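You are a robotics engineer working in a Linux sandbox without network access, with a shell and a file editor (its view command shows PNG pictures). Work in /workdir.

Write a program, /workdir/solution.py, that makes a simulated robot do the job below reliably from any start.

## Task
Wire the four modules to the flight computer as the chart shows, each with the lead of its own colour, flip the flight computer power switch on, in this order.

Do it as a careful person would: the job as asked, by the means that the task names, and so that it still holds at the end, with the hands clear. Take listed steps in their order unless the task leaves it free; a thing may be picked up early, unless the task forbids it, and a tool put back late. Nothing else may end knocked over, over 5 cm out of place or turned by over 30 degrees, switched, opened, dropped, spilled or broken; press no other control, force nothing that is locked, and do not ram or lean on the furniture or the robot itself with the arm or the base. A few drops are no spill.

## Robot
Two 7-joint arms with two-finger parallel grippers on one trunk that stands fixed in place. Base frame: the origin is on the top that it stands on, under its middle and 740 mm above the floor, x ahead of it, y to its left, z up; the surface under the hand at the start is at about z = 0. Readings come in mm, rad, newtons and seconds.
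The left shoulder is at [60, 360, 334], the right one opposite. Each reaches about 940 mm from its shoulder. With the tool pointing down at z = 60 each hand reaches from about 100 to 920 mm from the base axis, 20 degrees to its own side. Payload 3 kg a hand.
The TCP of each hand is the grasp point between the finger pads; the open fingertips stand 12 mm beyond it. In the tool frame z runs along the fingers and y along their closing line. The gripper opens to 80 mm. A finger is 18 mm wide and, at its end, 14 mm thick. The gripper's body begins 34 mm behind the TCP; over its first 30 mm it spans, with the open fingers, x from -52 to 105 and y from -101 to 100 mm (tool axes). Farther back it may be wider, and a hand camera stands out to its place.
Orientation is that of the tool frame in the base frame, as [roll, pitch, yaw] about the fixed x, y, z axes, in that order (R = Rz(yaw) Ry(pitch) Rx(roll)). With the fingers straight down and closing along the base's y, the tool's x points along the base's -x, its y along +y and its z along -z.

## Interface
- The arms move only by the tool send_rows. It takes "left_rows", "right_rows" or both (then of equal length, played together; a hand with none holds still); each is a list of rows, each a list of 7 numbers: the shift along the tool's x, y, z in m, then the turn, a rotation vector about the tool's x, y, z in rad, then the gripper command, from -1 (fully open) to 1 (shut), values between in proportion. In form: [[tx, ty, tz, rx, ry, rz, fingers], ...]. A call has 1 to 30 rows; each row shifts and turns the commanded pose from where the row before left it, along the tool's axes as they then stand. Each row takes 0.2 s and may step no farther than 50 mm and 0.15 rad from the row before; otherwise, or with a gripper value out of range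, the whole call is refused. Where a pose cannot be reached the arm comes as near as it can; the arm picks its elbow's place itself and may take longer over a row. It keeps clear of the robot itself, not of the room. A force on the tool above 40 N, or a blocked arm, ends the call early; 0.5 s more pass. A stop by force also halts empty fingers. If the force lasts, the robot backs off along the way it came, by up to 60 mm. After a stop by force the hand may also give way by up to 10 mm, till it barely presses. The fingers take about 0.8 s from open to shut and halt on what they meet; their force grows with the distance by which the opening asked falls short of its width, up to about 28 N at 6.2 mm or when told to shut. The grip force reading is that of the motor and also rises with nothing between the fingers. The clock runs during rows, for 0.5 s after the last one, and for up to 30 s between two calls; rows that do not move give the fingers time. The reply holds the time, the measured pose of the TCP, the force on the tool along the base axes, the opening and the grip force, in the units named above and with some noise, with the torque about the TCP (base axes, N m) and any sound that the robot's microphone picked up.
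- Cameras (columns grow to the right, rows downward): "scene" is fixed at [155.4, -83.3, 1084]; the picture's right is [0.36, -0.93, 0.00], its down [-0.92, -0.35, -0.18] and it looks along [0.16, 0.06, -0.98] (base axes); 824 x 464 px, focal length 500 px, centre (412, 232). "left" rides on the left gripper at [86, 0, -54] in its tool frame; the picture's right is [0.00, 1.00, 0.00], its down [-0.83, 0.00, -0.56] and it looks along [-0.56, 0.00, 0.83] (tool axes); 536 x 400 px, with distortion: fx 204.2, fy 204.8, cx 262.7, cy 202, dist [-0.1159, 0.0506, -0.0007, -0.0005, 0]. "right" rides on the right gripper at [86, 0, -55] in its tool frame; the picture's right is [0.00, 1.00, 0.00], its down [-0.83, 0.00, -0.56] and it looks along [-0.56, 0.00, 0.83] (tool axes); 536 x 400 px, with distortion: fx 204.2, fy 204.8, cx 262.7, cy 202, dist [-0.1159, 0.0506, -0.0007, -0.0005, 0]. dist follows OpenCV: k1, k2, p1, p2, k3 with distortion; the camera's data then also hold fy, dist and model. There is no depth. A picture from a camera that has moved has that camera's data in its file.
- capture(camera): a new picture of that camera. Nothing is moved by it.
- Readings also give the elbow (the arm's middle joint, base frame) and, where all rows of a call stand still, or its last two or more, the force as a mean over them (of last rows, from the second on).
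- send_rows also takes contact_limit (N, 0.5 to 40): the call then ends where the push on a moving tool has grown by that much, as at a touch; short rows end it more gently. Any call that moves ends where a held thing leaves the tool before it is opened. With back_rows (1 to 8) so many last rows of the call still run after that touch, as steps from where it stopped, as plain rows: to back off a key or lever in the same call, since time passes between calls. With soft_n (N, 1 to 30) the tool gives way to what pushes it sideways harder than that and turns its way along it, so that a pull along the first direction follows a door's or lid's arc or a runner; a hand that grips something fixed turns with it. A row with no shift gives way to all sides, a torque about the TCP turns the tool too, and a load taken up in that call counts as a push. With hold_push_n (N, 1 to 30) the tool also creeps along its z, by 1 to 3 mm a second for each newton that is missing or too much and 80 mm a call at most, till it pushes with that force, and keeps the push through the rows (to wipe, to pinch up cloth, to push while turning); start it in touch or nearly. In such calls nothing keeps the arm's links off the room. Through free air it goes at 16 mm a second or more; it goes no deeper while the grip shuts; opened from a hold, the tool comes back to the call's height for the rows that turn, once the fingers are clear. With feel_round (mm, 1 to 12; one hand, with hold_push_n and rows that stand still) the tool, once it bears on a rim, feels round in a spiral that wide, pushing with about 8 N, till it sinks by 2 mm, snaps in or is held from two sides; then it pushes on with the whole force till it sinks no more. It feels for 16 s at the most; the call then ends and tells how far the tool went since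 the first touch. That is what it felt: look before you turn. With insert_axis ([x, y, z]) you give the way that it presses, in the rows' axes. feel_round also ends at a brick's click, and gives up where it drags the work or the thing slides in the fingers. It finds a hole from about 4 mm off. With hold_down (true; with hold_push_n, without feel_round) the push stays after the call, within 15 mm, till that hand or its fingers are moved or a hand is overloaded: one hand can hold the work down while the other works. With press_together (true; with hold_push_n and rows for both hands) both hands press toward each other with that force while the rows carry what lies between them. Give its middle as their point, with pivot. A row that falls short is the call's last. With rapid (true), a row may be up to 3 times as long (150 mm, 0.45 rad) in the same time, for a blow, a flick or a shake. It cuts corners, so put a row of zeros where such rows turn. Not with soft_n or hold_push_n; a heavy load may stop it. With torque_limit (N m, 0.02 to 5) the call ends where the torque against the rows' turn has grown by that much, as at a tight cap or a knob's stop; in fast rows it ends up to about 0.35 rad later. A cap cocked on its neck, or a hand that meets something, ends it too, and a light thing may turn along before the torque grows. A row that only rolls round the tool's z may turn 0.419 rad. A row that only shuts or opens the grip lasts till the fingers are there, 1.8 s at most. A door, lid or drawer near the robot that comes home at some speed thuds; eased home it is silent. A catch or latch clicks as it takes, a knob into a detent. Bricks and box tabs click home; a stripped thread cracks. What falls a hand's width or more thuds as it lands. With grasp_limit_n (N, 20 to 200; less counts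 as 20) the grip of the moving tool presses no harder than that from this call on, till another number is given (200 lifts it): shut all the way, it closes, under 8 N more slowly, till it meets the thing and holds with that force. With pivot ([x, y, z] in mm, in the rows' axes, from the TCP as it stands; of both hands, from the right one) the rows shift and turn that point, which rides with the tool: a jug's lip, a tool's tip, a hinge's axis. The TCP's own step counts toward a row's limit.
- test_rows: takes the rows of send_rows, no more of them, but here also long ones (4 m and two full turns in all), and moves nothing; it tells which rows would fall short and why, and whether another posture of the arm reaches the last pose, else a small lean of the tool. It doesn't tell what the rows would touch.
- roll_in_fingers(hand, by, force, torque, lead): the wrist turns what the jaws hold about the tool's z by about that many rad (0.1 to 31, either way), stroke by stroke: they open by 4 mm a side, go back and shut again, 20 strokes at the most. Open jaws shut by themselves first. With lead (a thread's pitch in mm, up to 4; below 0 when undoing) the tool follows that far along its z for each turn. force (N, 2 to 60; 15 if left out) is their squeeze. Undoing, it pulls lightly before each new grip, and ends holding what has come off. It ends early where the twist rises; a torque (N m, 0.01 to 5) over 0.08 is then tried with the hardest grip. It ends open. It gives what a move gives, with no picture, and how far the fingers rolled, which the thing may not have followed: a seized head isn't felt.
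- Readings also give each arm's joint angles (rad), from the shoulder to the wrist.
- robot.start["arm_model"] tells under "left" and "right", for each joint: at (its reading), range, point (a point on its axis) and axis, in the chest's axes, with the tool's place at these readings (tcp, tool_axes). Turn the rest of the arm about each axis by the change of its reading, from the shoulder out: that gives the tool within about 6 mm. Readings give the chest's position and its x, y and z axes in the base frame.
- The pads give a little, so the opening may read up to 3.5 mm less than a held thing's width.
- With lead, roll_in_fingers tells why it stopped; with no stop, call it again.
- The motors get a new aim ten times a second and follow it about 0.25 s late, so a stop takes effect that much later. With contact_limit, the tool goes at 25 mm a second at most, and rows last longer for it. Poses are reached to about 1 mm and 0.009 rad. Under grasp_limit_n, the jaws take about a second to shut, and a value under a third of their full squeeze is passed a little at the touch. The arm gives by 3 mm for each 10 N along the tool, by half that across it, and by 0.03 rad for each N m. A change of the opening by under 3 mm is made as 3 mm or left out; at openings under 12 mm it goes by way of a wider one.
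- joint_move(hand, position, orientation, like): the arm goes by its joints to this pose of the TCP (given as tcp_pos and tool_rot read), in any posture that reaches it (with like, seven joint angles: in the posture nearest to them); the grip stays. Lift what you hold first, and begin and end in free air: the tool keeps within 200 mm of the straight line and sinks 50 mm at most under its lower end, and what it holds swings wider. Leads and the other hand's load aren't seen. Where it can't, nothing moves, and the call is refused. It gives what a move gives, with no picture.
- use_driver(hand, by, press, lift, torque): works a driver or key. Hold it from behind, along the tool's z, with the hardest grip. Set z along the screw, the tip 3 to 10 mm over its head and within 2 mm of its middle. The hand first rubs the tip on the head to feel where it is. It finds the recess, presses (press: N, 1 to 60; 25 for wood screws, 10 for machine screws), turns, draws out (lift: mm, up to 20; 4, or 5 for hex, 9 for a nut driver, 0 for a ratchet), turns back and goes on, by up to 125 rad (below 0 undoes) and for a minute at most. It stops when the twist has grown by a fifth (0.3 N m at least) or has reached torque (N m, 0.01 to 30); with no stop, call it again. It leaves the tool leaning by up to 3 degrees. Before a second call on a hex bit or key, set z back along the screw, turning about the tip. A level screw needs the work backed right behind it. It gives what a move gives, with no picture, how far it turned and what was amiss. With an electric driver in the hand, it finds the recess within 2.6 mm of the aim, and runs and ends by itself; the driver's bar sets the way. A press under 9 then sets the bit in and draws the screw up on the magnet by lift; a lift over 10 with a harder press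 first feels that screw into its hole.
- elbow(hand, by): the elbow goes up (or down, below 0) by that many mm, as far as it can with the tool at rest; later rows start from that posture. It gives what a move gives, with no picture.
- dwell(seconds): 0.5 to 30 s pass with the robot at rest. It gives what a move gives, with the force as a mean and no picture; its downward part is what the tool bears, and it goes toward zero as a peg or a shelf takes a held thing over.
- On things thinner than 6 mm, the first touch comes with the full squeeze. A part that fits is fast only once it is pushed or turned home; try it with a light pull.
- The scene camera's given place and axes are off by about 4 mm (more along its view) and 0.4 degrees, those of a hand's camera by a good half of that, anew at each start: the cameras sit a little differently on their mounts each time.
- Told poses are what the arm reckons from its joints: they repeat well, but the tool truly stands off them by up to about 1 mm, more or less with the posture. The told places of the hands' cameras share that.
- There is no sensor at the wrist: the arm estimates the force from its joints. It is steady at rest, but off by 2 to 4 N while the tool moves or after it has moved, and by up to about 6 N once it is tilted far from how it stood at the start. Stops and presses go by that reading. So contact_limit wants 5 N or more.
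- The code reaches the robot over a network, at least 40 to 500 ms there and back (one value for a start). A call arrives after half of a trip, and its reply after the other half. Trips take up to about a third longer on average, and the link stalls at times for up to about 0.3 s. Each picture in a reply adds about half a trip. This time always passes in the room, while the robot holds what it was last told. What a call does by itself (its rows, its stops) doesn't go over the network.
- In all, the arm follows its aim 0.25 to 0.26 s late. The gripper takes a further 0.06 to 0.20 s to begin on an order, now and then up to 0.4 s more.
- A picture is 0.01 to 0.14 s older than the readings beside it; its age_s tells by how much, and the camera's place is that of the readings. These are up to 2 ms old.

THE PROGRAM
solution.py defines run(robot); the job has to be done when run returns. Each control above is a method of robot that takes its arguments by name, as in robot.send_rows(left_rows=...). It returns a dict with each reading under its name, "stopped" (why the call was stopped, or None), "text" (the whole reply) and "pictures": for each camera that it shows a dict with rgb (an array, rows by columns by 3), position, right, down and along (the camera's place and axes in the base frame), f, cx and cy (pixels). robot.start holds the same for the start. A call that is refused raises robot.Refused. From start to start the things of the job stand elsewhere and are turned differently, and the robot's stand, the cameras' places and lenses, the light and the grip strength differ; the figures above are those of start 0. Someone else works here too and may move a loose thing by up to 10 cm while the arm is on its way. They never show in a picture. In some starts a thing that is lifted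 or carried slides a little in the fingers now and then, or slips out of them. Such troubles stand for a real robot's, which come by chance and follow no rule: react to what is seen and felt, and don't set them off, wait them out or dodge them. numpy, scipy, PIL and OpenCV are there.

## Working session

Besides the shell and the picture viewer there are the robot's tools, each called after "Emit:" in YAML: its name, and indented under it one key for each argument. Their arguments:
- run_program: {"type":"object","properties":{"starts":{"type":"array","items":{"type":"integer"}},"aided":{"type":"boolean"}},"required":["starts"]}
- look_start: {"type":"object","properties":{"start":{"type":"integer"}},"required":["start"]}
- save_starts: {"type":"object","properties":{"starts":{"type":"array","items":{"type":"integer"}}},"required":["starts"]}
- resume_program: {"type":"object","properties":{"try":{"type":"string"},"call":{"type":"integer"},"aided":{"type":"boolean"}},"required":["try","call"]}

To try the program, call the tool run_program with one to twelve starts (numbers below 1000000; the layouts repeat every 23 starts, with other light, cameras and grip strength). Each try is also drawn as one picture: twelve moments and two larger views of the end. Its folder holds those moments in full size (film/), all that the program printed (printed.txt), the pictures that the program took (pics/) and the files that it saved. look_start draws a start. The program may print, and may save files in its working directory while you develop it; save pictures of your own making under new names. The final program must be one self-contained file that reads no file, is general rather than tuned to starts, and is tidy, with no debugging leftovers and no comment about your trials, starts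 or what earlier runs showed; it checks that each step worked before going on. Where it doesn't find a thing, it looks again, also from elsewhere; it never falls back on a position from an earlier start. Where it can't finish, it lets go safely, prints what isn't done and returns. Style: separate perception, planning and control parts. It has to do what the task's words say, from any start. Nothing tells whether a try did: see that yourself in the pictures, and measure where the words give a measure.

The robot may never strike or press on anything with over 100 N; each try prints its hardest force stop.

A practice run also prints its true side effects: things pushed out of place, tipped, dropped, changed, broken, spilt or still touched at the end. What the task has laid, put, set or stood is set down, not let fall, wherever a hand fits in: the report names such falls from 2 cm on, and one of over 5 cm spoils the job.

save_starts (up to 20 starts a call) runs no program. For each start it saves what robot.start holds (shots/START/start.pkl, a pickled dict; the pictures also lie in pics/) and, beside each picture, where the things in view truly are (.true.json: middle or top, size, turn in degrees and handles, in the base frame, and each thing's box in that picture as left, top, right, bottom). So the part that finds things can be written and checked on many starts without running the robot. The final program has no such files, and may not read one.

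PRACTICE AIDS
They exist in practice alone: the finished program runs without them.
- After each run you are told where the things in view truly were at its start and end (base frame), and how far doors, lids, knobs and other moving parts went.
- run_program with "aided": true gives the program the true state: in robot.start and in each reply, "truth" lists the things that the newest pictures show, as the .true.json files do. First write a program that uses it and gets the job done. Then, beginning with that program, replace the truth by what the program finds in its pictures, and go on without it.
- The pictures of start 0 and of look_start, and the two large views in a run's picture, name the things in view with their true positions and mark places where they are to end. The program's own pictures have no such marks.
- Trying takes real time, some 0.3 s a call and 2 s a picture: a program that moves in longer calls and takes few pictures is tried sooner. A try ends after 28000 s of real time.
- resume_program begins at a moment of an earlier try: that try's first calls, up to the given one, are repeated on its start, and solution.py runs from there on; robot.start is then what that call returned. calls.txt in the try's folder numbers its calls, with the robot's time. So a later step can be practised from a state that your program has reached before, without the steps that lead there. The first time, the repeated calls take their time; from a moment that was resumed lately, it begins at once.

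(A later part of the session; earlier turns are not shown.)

```bash
cd /workdir && cat src/c_perception.py
```

```text
def read_chart(view, frame):
    """The port of each colour, from the lines under the computer's box on the chart; or None."""
    axes = np.array([[0, -1.0, 0], [-0.3, 0, -0.954]]) @ frame.R.T
    flat = lambda image: view.patch(image, frame((185, 0, 230)), axes, (640, 360), 2.0)
    value = flat(view.hsv[..., 2])
    paper = cv2.dilate(cv2.blur(flat(view.white), (5, 5)), np.ones((121, 121), np.uint8))
    coloured = np.max([flat(view.tint(colour)) for colour in COLOURS], axis=0) > 1.4
    dark = ((value < 0.55 * paper) & ~coloured).astype(np.uint8)
    _, _, stats, _ = cv2.connectedComponentsWithStats(cv2.morphologyEx(dark, cv2.MORPH_OPEN, np.ones((3, 3))))
    for left, top, width, height, area in stats[1:]:
        if not (120 < width < 460 and 1.5 < width / height < 3.5 and area > 0.5 * width * height):
            continue
        band = np.s_[top + height + round(0.03 * width):top + height + round(0.12 * width), left:left + width]
        places = {}
        for colour in COLOURS:
            line = flat(view.tint(colour))[band].sum(0) / (0.09 * width)
            if line.max() > 0.6:
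                across = np.median(np.flatnonzero(line > 0.6 * line.max())) / width
                places[colour] = (across - 0.5) / 0.147 + (len(PORTS) - 1) / 2
        note('chart', {c: round(float(p), 2) for c, p in places.items()})
        ports = {colour: round(p) for colour, p in places.items() if abs(p - round(p)) < 0.35}
        if len(set(ports.values()) & set(range(len(PORTS)))) == len(COLOURS):
            return ports
    return None


# ------------------------------------------------------------------------------------ plugs

def outline(view, colour, pose, body):
    """The points of a plug's outline that show, and its normals in the picture."""
    corners = view.project(pose(body))
    hull = cv2.convexHull(corners.astype(np.float32), returnPoints=False).ravel()
    points, normals = [], []
    for a, b in zip(hull, np.roll(hull, -1)):
        side = corners[b] - corners[a]
        count = round(np.linalg.norm(body[b] - body[a]) / 2)
        if np.linalg.norm(side) > 2 and count > 1:
            normal = np.array([side[1], -side[0]]) / np.linalg.norm(side)
            points += [body[a] + (body[b] - body[a]) * (k + 0.5) / count for k in range(count)]
            normals += [normal * np.sign(normal @ (corners[a] - corners.mean(0)))] * count
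    points, normals = np.reshape(points, (-1, 3)), np.reshape(normals, (-1, 2))
    hidden = view.blocked | view.cover([pose(PLUG_BOOT)] + view.modules.get(colour, []))
    shown = sample(~hidden, view.project(pose(points))) > 0.99
    return points[shown], normals[shown]


def find_edges(view, colour, uv, normals, reach):
    """Where the colour ends, within reach of each pixel position, measured along its normal; or NaN."""
    steps = np.arange(-reach, reach + 0.01, 0.25)
    places = uv[:, None] + steps[None, :, None] * normals[:, None]

    def beside(*offsets):
        return np.mean([sample(view.tint(colour), places + offset * normals[:, None]) for offset in offsets], axis=0)

    inner, outer = beside(-1.5, -2.5), beside(2.0, 3.0)
    falls = beside(-0.4, -1.0, -1.6) - beside(0.4, 1.0, 1.6) - 0.4 * (steps / reach) ** 2
    falls = np.where((inner > 1.1) & (outer < 0.55 * inner), falls, 0)
    return np.where(falls.max(1) > 0.2, (uv * normals).sum(1) + steps[falls.argmax(1)], np.nan)


def fit_plug(views, colour, guess, spread, body=PLUG_BODY):
    """A plug's pose from its outline, and the share of the outline that agrees with it.

    spread tells how far each of the six parts of the pose may be expected to lie from the guess."""
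    spread, twist = np.array(spread, float), np.zeros(6)

    def gaps(twist):
        pose = guess.nudged(twist)
        return np.concatenate([(view.project(pose(points)) * normals).sum(1) - edges
                               for view, points, normals, edges in marks])

    for reach in (7, 4, 2, 2):
        marks, pose = [], guess.nudged(twist)
        for view in views:
            points, normals = outline(view, colour, pose, body)
            marks.append((view, points, normals, find_edges(view, colour, view.project(pose(points)), normals, reach)))
        if np.isfinite(gaps(twist)).sum() < 5:
            return guess, 0.0
        robust = lambda t: np.arctan(np.nan_to_num(gaps(t)) * 2 / reach) * reach / 2
        twist = least_squares(lambda t: np.r_[robust(t), t / spread], twist, x_scale=spread, max_nfev=12).x
    return guess.nudged(twist), np.mean(np.abs(np.nan_to_num(gaps(twist), nan=9)) < 1.0)


def plug_heading(view, colour, middle):
    """The heading of a plug, from its shape and from the black boot and the cable behind it."""
    yaws = np.radians(np.arange(0, 360, 6))
    poses = [level(middle, yaw) for yaw in yaws]
    look = lambda image, points: sample(image, view.project(np.array([pose(points) for pose in poses]))).mean(1)
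    own = np.minimum(view.tint(colour), 1.5) / 1.5
    black = np.clip(1 - view.hsv[..., 2] / np.median(look(view.hsv[..., 2], [(0, 25, 0)])), 0, 1) * (1 - own)
    body = look(own, box((-11, 11), (-7, 7), (6,))) - look(own, box((-8, 0, 8), (-15, 15), (0,)))
    boot = look(black, box((-21, -18), (0,), (1,))) - 0.7 * look(black, box((-24,), (-11, 11), (1,)))
    score = body + 1.5 * boot + look(own, box((-28, -32), (0,), (-1,)))
    return yaws[score.argmax()]


@dataclass
class Plug:
    pose: Frame
    quality: float
    on_side: bool = False

    @property
    def level(self):
        """Its pose, taken as flat on the table."""
        return level((*self.pose.p[:2], PLUG_HALF[2]), self.pose.yaw)


LYING = (20, 20, 0.7, 0.03, 0.04, 0.5)


def measure_plug(views, colour, guess):
    """The plug that lies on the table about here, flat or on its side."""
    flat = Plug(*fit_plug(views, colour, level((*guess.p[:2], PLUG_HALF[2]), guess.yaw), LYING))
    if flat.quality > 0.85:
        return flat
    upright = level((*guess.p[:2], PLUG_HALF[1]), guess.yaw)
    side = Plug(*fit_plug(views, colour, upright, LYING, PLUG_BODY[:, [0, 2, 1]]), on_side=True)
    return side if side.quality > flat.quality + 0.1 else flat


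def sits_at(views, colour, seat, tolerance):
    """Does a plug of this colour sit at this pose, in the view that shows the place best?"""
    views = [view for view in views if view.sees(seat(box((-30, -5), (-12, 12), (0,)))).all()]
    if not views:
        return False
    view = min(views, key=lambda view: np.linalg.norm(view.pose.p - seat.p))
    pose, quality = fit_plug([view], colour, seat, (3, 1, 0.5, 0.03, 0.03, 0.08))
    note('sits', colour, seat.p.round(), seat.inv(pose.p), quality)
    return quality > 0.25 and np.linalg.norm(pose.p - seat.p) < tolerance


# ------------------------------------------------------------------------------------ leads

CABLE_STEP = 5.0


def direction(heading):
    return np.stack([np.cos(heading), np.sin(heading)], -1)


def follow(worth, starts, goal=None, width=250):
    """The smooth curve, a cable long at most, that gathers the most worth from one of the starts (x, y, heading)."""
    turns = np.linspace(-0.4, 0.4, 9)
    paths, headings, totals = starts[:, None, :2], starts[:, 2], np.zeros(len(starts))
    best, most = paths[0], 0.0
    for _ in range(round(CABLE_LENGTH / CABLE_STEP) + 3):
        parent = np.repeat(np.arange(len(paths)), len(turns))
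        heading = (headings[:, None] + turns).ravel()
        points = paths[parent, -1] + CABLE_STEP * direction(heading)
        gains = worth(points)
        fresh = np.linalg.norm(paths[:, :-4] - paths[:, -1:], axis=-1).min(1, initial=np.inf) > 3.5
        total = totals[parent] + np.where(fresh[parent], gains, np.minimum(gains, -0.1)) - 3 * (heading - headings[parent]) ** 2
        order = np.argsort(-total)
        cell = np.round(points / 2) @ (1e6, 1e3) + np.round(wrap(heading) / 0.2)
        kept = order[np.sort(np.unique(cell[order], return_index=True)[1])[:width]]
        paths, headings, totals = np.concatenate([paths[parent[kept]], points[kept, None]], 1), heading[kept], total[kept]
        merit = totals if goal is None else totals + np.maximum(8 - np.linalg.norm(paths[:, -1] - goal, axis=1) / 4, 0)
        if merit.max() > most:
            best, most = paths[merit.argmax()], merit.max()
    return best


@dataclass
class Lead:
    """What shows of a lead, from one end to the other."""
    cable: np.ndarray
    plugs: list             # the loose plug at either end, or None
    tones: np.ndarray       # the colours that show round each point of the cable
    whole: bool

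    def reversed(self):
        return Lead(self.cable[::-1], self.plugs[::-1], self.tones[::-1], self.whole)

    @property
    def head(self):
        """Where the plug at its start is, or must be if it is hidden."""
        if self.plugs[0]:
            return self.plugs[0].pose.p[:2]
        outward = self.cable[0] - self.cable[3]
        return self.cable[0] + 30 * outward / np.linalg.norm(outward)

    @property
    def line(self):
        """The cable, with four more points through the plug at either end."""
        first, last = (np.linspace(2 * lead.head - lead.cable[0], lead.cable[0], 5)[:-1] for lead in (self, self.reversed()))
        return np.r_[first, self.cable, last[::-1]]

    @property
    def knots(self):
        """A few evenly spaced points from the middle of one plug to that of the other."""
        line = self.line[2:-2]
        way = np.r_[0, np.cumsum(np.linalg.norm(np.diff(line, axis=0), axis=1))]
        return np.transpose([np.interp(np.linspace(0, way[-1], 21), way, values) for values in line.T])

    def lies_under(self, other):
        """At which points of its cable this lead passes under the other: there the other's colour shows."""
        shares = ((self.tones - self.tones.mean()) / (other.tones.mean() - self.tones.mean())).real
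        return (cdist(self.cable, other.line).min(1) < 6) & (shares.max(1) > 0.6)

    def underpasses(self, other):
        """How often this lead passes under the other from that one's left, less how often from its right."""
        gaps, total = cdist(self.cable, other.line), 0
        nearest = gaps.argmin(1)
        lefts = np.gradient(other.line, axis=0)[nearest, ::-1] * (-1, 1)
        sides = np.pad(np.sign(((self.cable - other.line[nearest]) * lefts).sum(1)), 1, 'edge')
        layers = self.lies_under(other).astype(int) - np.pad(other.lies_under(self), 4)[nearest]
        for touch, in find_objects(label(gaps.min(1) < 8)[0]):
            before, after = sides[touch.start], sides[touch.stop + 1]
            passes = [layer for layer, _ in itertools.groupby(filter(None, layers[touch]))]
            if len(passes) % 2 != (before != after):
                passes = passes[:-1]
            total += sum(before * (-1) ** k for k, layer in enumerate(passes) if layer > 0)
        return total


class TableMap:
    """The table from above, each place taken from the view that shows it best."""
    CELL = 1.5

    def __init__(self, views, solids, x_range, y_range):
        self.views = views
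        self.corner = np.array([x_range[0], y_range[0]], float)
        x, y = np.meshgrid(np.arange(*x_range, self.CELL), np.arange(*y_range, self.CELL), indexing='ij')
        ground = np.stack([x, y, np.full_like(x, 4.0)], -1)
        self.tints = {colour: np.zeros(x.shape, np.float32) for colour in COLOURS}
        self.tones, self.source, least = np.zeros(x.shape, complex), np.full(x.shape, -1), np.full(x.shape, np.inf)
        for index, view in enumerate(views):
            uv, ray = view.project(ground), ground - view.pose.p
            cost = (ray ** 2).sum(-1) / np.abs(ray[..., 2]) * np.interp(view.margin(uv), (20, 50), (3, 1))
            better = (sample(~(view.blocked | view.cover(solids, 2)), uv) > 0.99) & (cost < least)
            self.tones[better], self.source[better], least[better] = sample(view.tones, uv[better]), index, cost[better]
            for colour in COLOURS:
                self.tints[colour][better] = sample(view.tint(colour), uv[better])
        self.masks = {colour: tint > 1 for colour, tint in self.tints.items()}
        disc = cv2.getStructuringElement(cv2.MORPH_ELLIPSE, (7, 7))
        self.thick = {colour: cv2.morphologyEx(mask.astype(np.uint8), cv2.MORPH_OPEN, disc)
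                      for colour, mask in self.masks.items()}

    def cells(self, points):
        """Pixel positions in the map's arrays."""
        return ((np.asarray(points)[..., :2] - self.corner) / self.CELL)[..., ::-1]

    def places(self, mask):
        return np.argwhere(mask) * self.CELL + self.corner

    def distance_to(self, mask):
        """A function that tells how far points are from the nearest cell of the mask."""
        distances = distance_transform_edt(~mask) * self.CELL if mask.any() else np.full(mask.shape, 1e3)
        return lambda points: sample(distances, self.cells(points))

    def plugs(self, colour):
        """The plugs of this colour that lie in the open."""
        count, blobs, stats, middles = cv2.connectedComponentsWithStats(self.thick[colour])
        found = []
        for k in range(1, count):
            if 250 < stats[k, cv2.CC_STAT_AREA] * self.CELL ** 2 < 1500:
                middle = np.r_[middles[k][::-1] * self.CELL + self.corner, PLUG_HALF[2]]
                view = self.views[np.bincount(self.source[blobs == k]).argmax()]
                middle += (view.pose.p - middle) * (1, 1, 0) * 3 / view.pose.p[2]
                found.append(measure_plug([view], colour, level(middle, plug_heading(view, colour, middle))))
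        return sorted((plug for plug in found if plug.quality > 0.5), key=lambda plug: -plug.quality)

    def lead(self, colour, seats):
        """The lead of this colour, beginning at those of its plugs that are home, given by their poses; or None."""
        plugs = self.plugs(colour)[:2 - len(seats)]
        ends = seats + [plug.pose for plug in plugs]
        tint = cv2.GaussianBlur(self.tints[colour], (0, 0), 0.8) * (1 - cv2.dilate(self.thick[colour], np.ones((3, 3))))
        hidden = (self.source < 0) | np.any([mask for c, mask in self.masks.items() if c != colour], axis=0)
        image = np.maximum(np.tanh(tint) - 0.4, np.where(hidden, -0.1, -0.4))
        worth = lambda points: sample(image + 0.4, self.cells(points)) - 0.4
        if ends:
            reach = 16 if seats else 4
            places = ends[0](box((BOOT_END,), np.linspace(-reach, reach, 17), (0,)))
            starts = [(*place[:2], ends[0].yaw + np.pi + turn) for place in places for turn in (-0.4, 0, 0.4)]
        else:
            starts = self.loose_end(worth, cv2.GaussianBlur(tint, (0, 0), 8) * (tint > 1))
        cable = follow(worth, np.array(starts), ends[1]((BOOT_END, 0, 0))[:2] if len(ends) == 2 else None)
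        if len(cable) < 16:
            return None
        if len(ends) == 2 and np.linalg.norm(cable[-1] - ends[1].p[:2]) > 50:
            plugs = plugs[:max(1 - len(seats), 0)]
        cable[1:-1] = (cable[:-2] + cable[1:-1] + cable[2:]) / 3
        fine = cable[:, None] + np.linspace(-0.4, 0.4, 5)[:, None] * np.gradient(cable, axis=0)[:, None]
        whole = CABLE_STEP * (sample(self.source >= 0, self.cells(cable)) > 0.5).sum() > 0.93 * CABLE_LENGTH
        return Lead(cable, ([None] * len(seats) + plugs + [None, None])[:2], sample(self.tones, self.cells(fine)), whole)

    def loose_end(self, worth, strength):
        """Where and which way to begin on a cable with no plug in sight: at the end that its plainest part leads to."""
        place = self.places(strength == strength.max())[0]
        path = follow(worth, np.array([(*place, heading) for heading in np.arange(0, 2 * np.pi, 0.2)]))
        return [(*path[-1], np.arctan2(*(path[max(len(path) - 3, 0)] - path[-1])[::-1]))]


def find_switch(views, frame):
    """The middle of the switch's red cap on top of the computer, in the rig's frame; or None."""
    grid = np.stack(np.meshgrid(np.arange(15, 85.0), np.arange(-100, 100.0), np.arange(58, 92.0)), -1).reshape(-1, 3)
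    for view in views:
        grid = grid[sample(view.tint('red'), view.project(frame(grid))) > 1.5]
    return grid.mean(0) if 300 < len(grid) < 9000 else None
```

```bash
cd /workdir && cat src/d_planning.py
```

```text
# =============================================================================================
# Planning
# =============================================================================================

CARRY_Z = 58.0          # the hand's height with a plug: over the leads, yet a short way to fall
CARRY_LEAN = -0.2       # so the camera sees the held plug against the table
STAND_OFF = 100.0       # how far before the rig a plug is carried
CLEARANCE = 4.0         # the least gap between the hand and the rig
CAUGHT_DEPTH = -15.0    # a plug that lies deeper reaches in between the modules
WORTH_CLEARING = 70.0   # the least gain for which a lead is laid aside
WEARINESS = 25.0        # what that grows by with each move of the lead
MOST_CLEARING = 10      # after so many moves, a lead is left as it lies until its turn


@dataclass
class Socket:
    name: str
    colour: str
    y: float
    on_module: bool
    filled: bool = False

    @property
    def seat(self):
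        """The pose, in the rig's frame, of a plug that is home."""
        return Frame((-PLUG_HALF[0], self.y, SOCKET_Z))


def filled_box(corners, step):
    """Points on the faces of the box round these corners."""
    low, high = corners.min(0), corners.max(0)
    points = box(*[np.linspace(a, b, int((b - a) / step) + 2) for a, b in zip(low, high)])
    return points[(np.isclose(points, low) | np.isclose(points, high)).any(1)]


@lru_cache
def hand_points(opening):
    fingers = finger_parts(opening)
    return np.concatenate([filled_box(part, 10) for part in [PALM] + HAND_FITTINGS]
                          + [filled_box(tip, 5) for tip in fingers[:2]] + fingers)


@dataclass
class Rig:
    frame: Frame
    sockets: list

    def pair(self, colour):
        return sorted((socket for socket in self.sockets if socket.colour == colour), key=lambda socket: socket.y)

    def span(self, colour):
        return round(np.ptp([socket.y for socket in self.pair(colour)]), -1)

    def seats(self, colour):
        """The poses of the plugs of this colour that are home."""
        return [self.frame @ socket.seat for socket in self.pair(colour) if socket.filled]

    def tails(self, colour):
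        """Where the cable leaves each of them."""
        return [seat((BOOT_END, 0, 0))[:2] for seat in self.seats(colour)]

    def unwired(self):
        """The colours still to be wired.  Taut leads go first: they end close to the rig, out of the way."""
        return sorted((colour for colour in COLOURS if len(self.seats(colour)) < 2), key=self.span, reverse=True)

    def depth(self, point):
        """How far a point lies beyond the rig's front line."""
        return self.frame.inv((*point[:2], 0))[0]

    def boxes(self):
        """The solids of the rig and of the plugs that are home, in the rig's frame."""
        parts = [COMPUTER] + COMPUTER_TOP
        for socket in self.sockets:
            if socket.on_module:
                parts += [part + (0, socket.y, 0) for part in (MODULE, MODULE_TOP[socket.colour])]
            if socket.filled:
                parts.append(socket.seat(box(*np.outer(PLUG_HALF, (-1, 1)))))
        return parts

    def solids(self):
        return [self.frame(part) for part in self.boxes()]

    def modules(self):
        return {s.colour: [self.frame(MODULE + (0, s.y, 0))] for s in self.sockets if s.on_module}

    def clears(self, tools, opening, gap=CLEARANCE):
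        """Does the hand keep clear of the rig at all of these poses?"""
        points = self.frame.inv(np.concatenate([tool(hand_points(opening)) for tool in tools]))
        points = points[points[:, 0] > -2 * PLUG_HALF[0] - gap]
        outside = [np.maximum(part.min(0) - points, points - part.max(0)) for part in self.boxes()]
        return bool((np.linalg.norm(np.maximum(outside, 0), axis=-1) > gap).all())


def strain(sign, tools):
    """The cost of leaving the easy reach of the left (1) or right (-1) arm on the way through these poses."""
    wrists = np.array([tool((0, 0, -WRIST_BEHIND)) for tool in tools]) - SHOULDER * (1, sign, 1)
    wrists = np.concatenate([wrists[:1], *np.linspace(wrists[:-1], wrists[1:], 8)])
    reach = np.hypot(np.hypot(wrists[:, 0], wrists[:, 1]) - WRIST_INWARD, wrists[:, 2])
    to_base = min(np.linalg.norm(tool.p[:2] - SHOULDER[:2] * (1, -sign)) for tool in tools)
    excess = max(EASY_REACH[0] - reach.min(), reach.max() - EASY_REACH[1], BASE_ROOM - to_base, 0)
    return 1.5 * excess + 10 * max(excess - 33, 0) + 0.05 * max(-sign * tools[-1].p[1], 0)


def approach(tool):
    """The way down to a low tool pose.  It begins far enough out for the arm to pass its own shoulder."""
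    x, y = tool.p[:2]
    return [hand((max(x, 400), y, 160), tool.yaw), hand((x, y, 75), tool.yaw, CARRY_LEAN / 2)]


def lift_path(rig, tool):
    """The way of the hand up from a plug that it has taken, and back from the rig."""
    lifted = tool.at_height(CARRY_Z)
    back = lifted.shifted(rig.frame.R[:, 0] * min(-STAND_OFF - rig.depth(tool.p), 0))
    return [lifted, hand(back.p, tool.yaw, CARRY_LEAN)]


def carry_path(rig, tool, y):
    """The way on to the place before the rig at y.  A long one tows the other plug, so it goes behind the wired leads."""
    start = rig.frame.inv(tool.p)[1]
    places = [(-STAND_OFF, y)]
    if abs(y - start) > 330 and any(s.filled and (s.y - y) * (s.y - start) < 0 for s in rig.sockets):
        places.insert(0, (-2 * STAND_OFF, 0.4 * start + 0.6 * y))
    return lift_path(rig, tool) + [rig.frame @ hand((*place, CARRY_Z), lean=CARRY_LEAN) for place in places]


@dataclass
class Grip:
    """A way to hold a plug."""
    back: float         # the pads' middle lies so far behind the plug's
    floor: float        # the fingertips stay so far above the plug's underside
    opening: float      # for coming and going
    widths: tuple       # what the opening reads when the hold is right
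    play: tuple         # how far the held plug may be from where it is meant, as a twist
    lean: float = 0.0

    @property
    def tool(self):
        """The tool's pose in the plug's frame."""
        above_tips = FINGERTIP * np.cos(self.lean) + FINGER_HALF_WIDTH * abs(np.sin(self.lean))
        x = -self.back - (above_tips - 4) * np.tan(self.lean)
        return hand((x, 0, self.floor + above_tips - PLUG_HALF[2]), lean=self.lean)


BY_BODY = Grip(8.0, 5.2, 31.0, (17.5, 20.3), (2.0, 0.3, 0.8, 0.005, 0.012, 0.01))
BY_BOOT = Grip(24.3, 2.8, 17.0, (3.8, 7.6), (2.0, 0.6, 0.6, 0.02, 0.02, 0.04))


def body_grips(*leans):
    return [replace(BY_BODY, lean=lean) for lean in leans]


def grips_for(rig, socket):
    """The grips with which a plug goes into this socket; by its boot where a neighbour leaves no room."""
    pushed = rig.frame @ socket.seat.shifted((2, 0, 0))
    return [grip for grip in body_grips(0, 0.14, 0.28) if rig.clears([pushed @ grip.tool], grip.opening)] or [BY_BOOT]


def push_path(rig, socket, grip):
    return [rig.frame @ socket.seat.shifted((x, 0, 0)) @ grip.tool for x in (-25, 0)]


class Room:
    """The free room on the table round one lead."""

    def __init__(self, table, rig, colour):
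        self.rig, self.colour = rig, colour
        others = [c for c in COLOURS if c != colour]
        self.to_cables = table.distance_to(np.any([table.tints[c] > 0.85 for c in others], axis=0))
        self.to_plugs = table.distance_to(np.any([table.thick[c] for c in others], axis=0))

    @staticmethod
    def footprint(tool, opening):
        """Points of the table that the fingers stand on or sweep as they close."""
        reach = opening / 2 + FINGER_THICKNESS
        return tool(box(np.linspace(-9, 9, 5), np.linspace(-reach, reach, 15), (FINGERTIP,)))

    def suits(self, pose, grip):
        """Can a plug that lies here be taken with this grip?"""
        tool = pose @ grip.tool
        fingers = self.footprint(tool, grip.opening)
        return (self.to_plugs(fingers).min() > 2
                and self.to_cables(pose(box((-12, -6, 0, 6, 12), (-6, 0, 6), (0,)))).min() > 2
                and (grip.floor > 2 * CABLE_RADIUS or self.to_cables(fingers).min() > 1.5)
                and self.rig.clears([tool, approach(tool)[-1]], grip.opening))

    def crowding(self, pose):
        """The cost of a plug's lying here: 0 with room all round."""
        tool = pose @ BY_BODY.tool
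        points = np.r_[self.footprint(tool, BY_BODY.opening), pose(box((-30, 22), (-8, 8), (0,)))]
        palm = self.rig.frame.inv(tool(PALM))[:, 0].max()
        return (3 * max(12 - self.to_cables(points).min(), 0) + 4 * max(18 - self.to_plugs(points).min(), 0)
                + 4 * max(palm + 22, 0))

    def within_tether(self, point, used=0.0):
        """Does the cable, less a used length, reach this point from the plug that is home?"""
        return all(np.linalg.norm(point[:2] - tail) < CABLE_LENGTH - used for tail in self.rig.tails(self.colour))

    def side(self, socket):
        """The direction from the lead's other socket to this one."""
        return self.rig.frame.R[:2, 1] * (1 if socket is self.rig.pair(self.colour)[1] else -1)

    def overtaking(self, lead, socket, point):
        """How far the start of the lead, brought to this point, has passed its other end: that twists it."""
        return np.maximum(50 - (point[..., :2] - lead.cable[-1]) @ self.side(socket), 0)

    def unfitness(self, spot, grip):
        """The cost of setting a plug down here.  Its cable turns it, so it has to suit at the headings nearby too."""
        return self.crowding(spot) + 40 * sum(not self.suits(spot @ level((0, 0, 0), yaw), grip) for yaw in (-0.5, 0, 0.5))

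    def spot(self, socket, used):
        """A free place near this socket to set a plug down, from where an arm can put it in."""
        frame, grip = self.rig.frame, grips_for(self.rig, socket)[0]
        there = {sign: strain(sign, push_path(self.rig, socket, grip)) for sign in (1, -1)}
        spots = [frame @ Frame((x, socket.y + y, PLUG_HALF[2]))
                 for x in np.arange(-236, -65, 14) for y in np.arange(-252, 253, 14)]

        def cost(spot):
            tools = [spot @ grip.tool, approach(spot @ grip.tool)[-1]]
            return (0.25 * np.linalg.norm(spot.p - frame((-90, socket.y, 0))) + min(strain(sign, tools) + there[sign] for sign in there)
                    + 1e3 * (not self.within_tether(spot.p, 50))
                    + 80 * sum(np.linalg.norm(spot.p - old.p) < 30 for old in used))

        best = sorted(spots, key=lambda spot: cost(spot) + self.crowding(spot))[:60]
        return min(best, key=lambda spot: cost(spot) + self.unfitness(spot, grip))


def predict(knots, held, shifts, turns, anchored=False):
    """How a lead comes to lie when the link after the held knot is moved by each shift and turn, and let go.

    The lead is taken as a chain with springy joints that slides with dry friction; points are complex numbers."""
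    start = knots @ (1, 1j) * np.ones((len(shifts), 1))
    count = start.shape[1]
    follows, bends = np.tril(np.ones((count, count - 1)), -1), np.diff(np.eye(count + 1)[2:], axis=0)
    springs, friction = 3000 * bends.T @ bends, np.r_[12, np.ones(count - 2), 12]
    state, points, links = np.zeros((len(start), count + 1)), start, np.diff(start)
    for share in (*np.linspace(0.1, 1, 10), None):
        aims, fixed = points.copy(), [-2, -1] * anchored
        if share:
            aims[:, held] = start[:, held] + share * shifts @ (1, 1j)
            aims[:, held + 1] = aims[:, held] + np.diff(start)[:, held] * np.exp(1j * share * turns)
            fixed += [held, held + 1]
        for _ in range(3):
            weights = friction / (np.abs(points - aims) + 3)
            weights[:, fixed] = 100
            slopes = np.concatenate([np.broadcast_to((1, 1j), (*start.shape, 2)), 1j * links[:, None] * follows], -1)
            weighted = slopes.conj().swapaxes(1, 2) * weights[:, None]
            forces = (weighted @ (points - aims)[..., None]).real + springs @ state[..., None]
            state -= np.linalg.solve((weighted @ slopes).real + springs, forces)[..., 0]
            links = np.diff(start) * np.exp(1j * state[:, 2:])
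            points = start[:, :1] + state[:, :1] + 1j * state[:, 1:2] + links @ follows.T
    return np.stack([points.real, points.imag], -1)


def heading(lines):
    """Which way the first plug of each line points."""
    nose = lines[..., 0, :] - lines[..., 1, :]
    return np.arctan2(nose[..., 1], nose[..., 0])


def remoteness(points):
    """How far points of the table lie outside of the rings in which the arms work with ease."""
    spans = np.linalg.norm(points[..., None, :] - SHOULDER[:2] * ((1, 1), (1, -1)), axis=-1)
    return np.maximum(np.abs(spans - 510) - 190, BASE_ROOM + 20 - spans[..., ::-1]).clip(0).min(-1)


def crossings(lines, other):
    """Where the links of each line cross those of the other one: 1 from its left, -1 from its right."""
    def straddles(a, b):
        normals = np.diff(a, axis=-2)[..., ::-1] * (1, -1)
        sides = normals @ np.swapaxes(b, -1, -2) > (normals * a[..., :-1, :]).sum(-1, keepdims=True)
        return np.diff(sides.astype(np.int8))

    return np.abs(straddles(lines, other)) * np.swapaxes(straddles(other, lines), -1, -2)


class Layout:
    """How the loose leads, given in the order of their wiring, are in each other's way.

    A lead that is pulled from under another takes that along or pulls its plugs out.  So the leads are
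    first laid apart, the uppermost first, and none is left where an earlier one will come to lie."""
    MARGIN = 35.0
    CROSSING, HOOK = 150.0, 400.0       # the costs of leads that cross, and that are hooked into each other

    def __init__(self, rig, leads):
        self.rig, self.leads = rig, leads
        self.sweeps = {colour: self.sweep(colour) for colour in leads}

    def sweep(self, colour):
        """The part of the table that a lead passes over as it is wired, as the half-planes that bound it."""
        low, high = (socket.y for socket in self.rig.pair(colour))
        sag, angles = 0.44 * np.sqrt(max(CABLE_LENGTH ** 2 - (high - low) ** 2, 0)), np.linspace(0, np.pi, 9)
        bow = np.c_[-38 - sag * np.sin(angles), (high + low + (high - low + 20) * np.cos(angles)) / 2, 0 * angles]
        lines = [self.rig.frame(np.r_[bow, bow * (0, 1, 0)])[:, :2], self.leads[colour].line]
        if not self.rig.seats(colour):
            for lead, socket in pairings(self.rig, self.leads[colour], colour):
                lines += list(self.carried(lead.knots, self.rig.frame([socket.seat.p])[:, :2]))
        return ConvexHull(np.concatenate(lines)).equations

    def awkwardness(self, lines):
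        """The cost of each line's first half: near the table's edge, or with a plug that is hard to take."""
        frame = self.rig.frame
        local = (lines[:, :11] - frame.p[:2]) @ frame.R[:2, :2]
        to_cable = np.linalg.norm(lines[:, 4:, None] - lines[:, None, :2], axis=-1).min((1, 2))
        return (2 * np.maximum(np.abs(local[..., 1]) - 550, 0).max(1) + 0.5 * np.maximum(-340 - local[..., 0], 0).max(1)
                + 3 * np.clip(local[:, 0, 0] + 45, 0, 80) + 3 * np.maximum(40 - to_cable, 0) + 2 * remoteness(lines[:, 0])
                + 80 * np.maximum(np.abs(wrap(heading(lines) - frame.yaw)) - 1, 0) ** 2)

    def others(self, colour):
        return [lead for other, lead in self.leads.items() if other != colour]

    def tangles(self, colour, lead, lines):
        """How many crossings and hooks the lead has once it is moved to lie along each of these lines.

        Where it passes under another it goes on doing so, as its plugs are only moved over things."""
        counts, hooks = np.zeros((2, len(lines)))
        for other in self.others(colour):
            signs = crossings(lines, other.knots)
            under = lead.underpasses(other) if other.underpasses(lead) or crossings(lead.knots, other.knots).sum() else 0
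            over = signs.sum((1, 2)) - under
            counts += np.maximum(np.abs(signs).sum((1, 2)), abs(under) + np.abs(over))
            hooks += under * over != 0
        return counts, hooks

    def mess(self, colour, lead, lines):
        """The cost of this lead's lying along each of these lines of knots."""
        counts, hooks = self.tangles(colour, lead, lines)
        cost = self.CROSSING * counts + self.HOOK * hooks + self.awkwardness(lines) + self.awkwardness(lines[:, ::-1])
        for other in self.others(colour):
            nearness = np.maximum(25 - KDTree(other.line).query(lines)[0], 0)
            cost += 0.6 * nearness.sum(1) + 2 * nearness[:, [0, -1]].sum(1)
        depth = np.zeros(lines.shape[:2])
        for earlier in itertools.takewhile(colour.__ne__, self.leads):
            planes = self.sweeps[earlier]
            depth = np.maximum(depth, self.MARGIN - (lines @ planes[:, :2].T + planes[:, 2]).max(-1))
        return cost + 3 * np.minimum(depth, 80).max(1) + 0.4 * depth.sum(1)

    def gains(self, colour, lead, lines):
        """How much less of a mess the lead is along each of these lines; it is not to move where it lies under another."""
        pinned = [knot for other in self.others(colour) for knot in cdist(lead.cable[lead.lies_under(other)], lead.knots).argmin(1)]
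        upset = np.linalg.norm(lines[:, pinned] - lead.knots[pinned], axis=-1).max(1, initial=0)
        return self.mess(colour, lead, lead.knots[None]) - self.mess(colour, lead, lines) - 8 * np.maximum(upset - 30, 0)

    def carried(self, lines, places):
        """The lines after their first plug has been set down at these places, pointing at the rig."""
        return predict(lines, 0, places - lines[..., 0, :], wrap(self.rig.frame.yaw - heading(lines)))


@dataclass
class Move:
    colour: str
    cost: float
    sign: int               # which arm
    tools: list             # the poses that it has to reach
    start: Frame


@dataclass
class Carry(Move):
    """Take a plug and put it into a socket; with no socket, or failing that, set it down on a spot."""
    grip: Grip
    socket: Socket
    spot: Frame


@dataclass
class Drag(Move):
    """Pinch a cable and draw it along, and its plug with it."""
    end: Frame


def pairings(rig, lead, colour):
    """The lead as seen from each loose end, with that end's socket; the left end takes the left socket."""
    if rig.seats(colour):
        return [(lead.reversed(), socket) for socket in rig.pair(colour) if not socket.filled]
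    return list(zip(sorted((lead, lead.reversed()), key=lambda lead: lead.cable[0] @ rig.frame.R[:2, 1]), rig.pair(colour)))


def takes(room, lead, grips):
    """Those of the grips with which the first plug of the lead can be taken."""
    plug = lead.plugs[0]
    return [grip for grip in grips if plug and not plug.on_side and room.suits(plug.level, grip)]


def plan_set_downs(room, lead, spots):
    """The ways to lay the lead's first plug on one of these spots, which come with their costs."""
    for grip, sign in itertools.product(takes(room, lead, body_grips(0, 0.28, -0.28)), (1, -1)):
        pose = lead.plugs[0].level
        there = approach(pose @ grip.tool) + [pose @ grip.tool] + lift_path(room.rig, pose @ grip.tool)
        moves = []
        for cost, spot in spots:
            tools = there + [(spot @ grip.tool).at_height(CARRY_Z), spot @ grip.tool]
            cost += 100 + 30 * abs(grip.lean) + strain(sign, tools) + 1e3 * (not room.rig.clears(tools[-1:], grip.opening))
            moves.append(Carry(room.colour, cost, sign, tools, pose, grip, None, spot))
        yield from sorted(moves, key=lambda move: move.cost)[:1]


def plan_carries(room, lead, socket, done):
    """The ways to bring the lead's first plug to its socket, or else to a better place near that."""
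    if not takes(room, lead, body_grips(0, 0.14, 0.28, -0.28) + [BY_BOOT]):
        return
    rig, pose = room.rig, lead.plugs[0].level
    spot = room.spot(socket, [pose] + [move.start for move in done if isinstance(move, Carry)])
    towing = 0.2 * max(np.linalg.norm(lead.cable[-1] - rig.frame((-STAND_OFF, socket.y, 0))[:2]) - 0.9 * CABLE_LENGTH, 0)
    yield from plan_set_downs(room, lead, [(towing, spot)])
    grips = grips_for(rig, socket)
    least = min(strain(sign, push_path(rig, socket, grips[0])) for sign in (1, -1))
    for grip, sign in itertools.product(takes(room, lead, grips), (1, -1)):
        tool = pose @ grip.tool
        tools = approach(tool) + [tool] + carry_path(rig, tool, socket.y) + push_path(rig, socket, grip)
        cost = towing + 30 * abs(grip.lean) + strain(sign, tools) - least
        yield Carry(room.colour, cost, sign, tools, pose, grip, socket, spot)


PINCH_OPENING = 18.0
PINCH_PLAY = 4.0        # how far from the middle of the fingers the cable may lie
PINCH_RELEASE = 45.0    # a bent cable stays wedged between fingers that open less
PINCH_Z = FINGERTIP + 1.2
DRAG_Z = 34.0


def plan_pinches(room, cable):
    """The best places to pinch the cable near its start: their cost, index in the cable and tool pose."""
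    pinches = []
    for k in range(3, min(len(cable) - 10, 66), 3):
        along, rest, choices = heading(cable[[k - 2, k + 2]]), np.r_[cable[:max(k - 6, 0)], cable[k + 7:]], []
        for turn, aside in itertools.product((0, -0.35, 0.35, np.pi, np.pi - 0.35, np.pi + 0.35), (0, -PINCH_PLAY, PINCH_PLAY)):
            tool = hand((*cable[k], PINCH_Z), along + turn) @ Frame((0, aside, 0))
            fingers = room.footprint(tool, PINCH_OPENING)
            free = min(room.to_cables(fingers).min(), cdist(fingers[:, :2], rest).min() - CABLE_RADIUS)
            cost = 1.5 * k + 12 * abs(np.sin(turn)) + abs(aside) + 3 * abs(tool.yaw) + 3 * max(8 - free, 0)
            if abs(tool.yaw) < 2.0 and room.to_cables(tool(box((-9, 0, 9), (-9, 0, 9), (0,)))).min() > 3:
                choices.append((cost + 400 * (free < 2), k, tool))
        choices.sort(key=lambda pinch: pinch[0])
        pinches += itertools.islice((pinch for pinch in choices if room.rig.clears([pinch[2]], PINCH_OPENING, CLEARANCE + 3)), 1)
    return sorted(pinches, key=lambda pinch: pinch[0] + min(strain(sign, approach(pinch[2]) + [pinch[2]]) for sign in (1, -1)))[:8]


def plan_drags(room, layout, lead, socket):
    """The ways to draw the lead's first plug into the open, each with its gain."""
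    rig = room.rig
    turns = np.radians(np.arange(-20, 21, 20) if rig.depth(lead.head) > CAUGHT_DEPTH else np.arange(-120, 121, 20))
    for cost, index, tool in plan_pinches(room, lead.cable):
        back, ends = heading(np.array([tool.p[:2], lead.head])), []
        for turn, way in itertools.product(turns, range(40, 221, 20)):
            goal = tool.p[:2] + way * direction(back + turn)
            last = hand((*goal, DRAG_Z), tool.yaw + np.clip(wrap(rig.frame.yaw - back - np.pi), -0.8, 0.8) * min(way / 100, 1))
            if (rig.depth(goal) > -320 and room.within_tether(goal, CABLE_STEP * index + 20)
                    and (rig.depth(goal) < -110 or rig.clears([last.at_height(PINCH_Z)], PINCH_RELEASE))):
                ends.append(last)
        if not ends:
            continue
        shifts, yaws = np.array([end.p - tool.p for end in ends])[:, :2], np.array([end.yaw for end in ends])
        held = np.linalg.norm(lead.knots[:-1] + lead.knots[1:] - 2 * tool.p[:2], axis=1).argmin()
        lines = predict(lead.knots, held, shifts, wrap(yaws - tool.yaw), bool(rig.seats(room.colour)))
        gains = layout.gains(room.colour, lead, lines)
        costs = (170 + cost + 0.3 * np.linalg.norm(shifts, axis=1) + room.overtaking(lead, socket, lines[:, 0])
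                 + 12 * wrap(heading(lines) - rig.frame.yaw) ** 2 + 2 * np.maximum(30 - np.linalg.norm(lines[:, 0] - lead.head, axis=1), 0)
                 + [room.crowding(level((*line[0], PLUG_HALF[2]), heading(line))) for line in lines])
        for sign in (1, -1):
            drags = []
            for k in np.argsort(costs - 0.3 * gains)[:30]:
                tools = approach(tool) + [tool, tool.at_height(DRAG_Z), ends[k], approach(ends[k])[-1]]
                drags.append((Drag(room.colour, costs[k] + strain(sign, tools), sign, tools, tool, ends[k]), gains[k]))
            yield min(drags, key=lambda drag: drag[0].cost - 0.3 * drag[1])


def effort(lines, places):
    """The cost of taking the first plug of the lines to these places; a cable that is pushed goes astray."""
    shifts = places - lines[..., 0, :]
    return 0.2 * np.linalg.norm(shifts, axis=1) + 1.5 * np.maximum(-(shifts * direction(heading(lines))).sum(1) - 40, 0)


def plan_clearing(room, layout, lead, socket, done):
    """The spots where the lead's first plug is less in the way, maybe once the other is laid beside it; with their costs."""
    frame, worth = room.rig.frame, WORTH_CLEARING + WEARINESS * len(done)
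    tried = [lead.head] + [pose.p[:2] for move in done for pose in (move.start, move.tools[-1])]
    places = frame(box(np.arange(-265, -60, 25), np.arange(-525, 526, 25), (0,)))[:, :2]
    places = places[(room.overtaking(lead, socket, places) == 0) & (remoteness(places) < 25) & (cdist(places, tried).min(1) > 40)
                    & (np.linalg.norm(places - lead.knots[-1], axis=1) < CABLE_LENGTH + 50)]
    if not len(places):
        return []
    lines, beside = layout.carried(lead.knots, places), places - 110 * room.side(socket)
    gains, later = (layout.gains(room.colour, lead, some) for some in (lines, layout.carried(lines[:, ::-1], beside)[:, ::-1]))
    later = 0.8 * later + 0.2 * gains - 100 - effort(lines[:, ::-1], beside)
    costs = effort(lead.knots, places) - np.where(np.linalg.norm(places - lead.head, axis=1) > 60, np.maximum(gains, later), gains)
    spots = [(costs[k], Frame((*places[k], PLUG_HALF[2]), frame.R)) for k in np.argsort(costs)[:60] if costs[k] < -worth]
    return [(cost + room.unfitness(spot, BY_BODY), spot) for cost, spot in spots]


def plan_moves(table, rig, leads, done):
    """All moves that bring the job on, the best first; the leads come in the order of their wiring.

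    Leads are laid apart before the first of them is wired.  A plug between the modules is drawn out before
    another move can jam it there.  Of two ends, one that need not pass the other is put in first."""
    layout, ranked = Layout(rig, leads), []
    for place, (colour, whole_lead) in enumerate(leads.items()):
        room, ends = Room(table, rig, colour), pairings(rig, whole_lead, colour)
        caught = [rig.depth(lead.head) > CAUGHT_DEPTH for lead, _ in ends]
        own = [move for move in done if move.colour == colour]
        for (lead, socket), is_caught in zip(ends, caught):
            waits = 2000 * (any(caught) and not is_caught)
            clearing = len(ends) == 2 and lead.whole and len(own) < MOST_CLEARING
            spots = plan_clearing(room, layout, lead, socket, own) if clearing else []
            set_downs = list(plan_set_downs(room, lead, spots))
            ranked += [(move.cost - 500 + waits, move) for move in set_downs if move.cost < 170]
            barred = clearing and not set_downs and (is_caught or spots)
            drags = list(plan_drags(room, layout, lead, socket)) if place == 0 or barred else []
            ranked += [(move.cost - 700 - gain + waits, move) for move, gain in drags if barred]
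            if place == 0:
                seat = rig.frame(socket.seat.p)[:2]
                hooks = layout.tangles(colour, lead, layout.carried(lead.knots, seat[None]))[1][0]
                waits += 0 if is_caught else 600 * (room.overtaking(lead, socket, seat) > 0) + 300 * hooks
                ranked += [(move.cost - 0.3 * min(gain, 0) + waits, move) for move, gain in drags]
                ranked += [(move.cost + waits, move) for move in plan_carries(room, lead, socket, done)]

    def repeats(move):
        return sum(type(old) is type(move) and np.linalg.norm(old.start.p - move.start.p) < 8 for old in done)

    return [move for _, move in sorted(ranked, key=lambda entry: entry[0] + 300 * repeats(entry[1]))]
```

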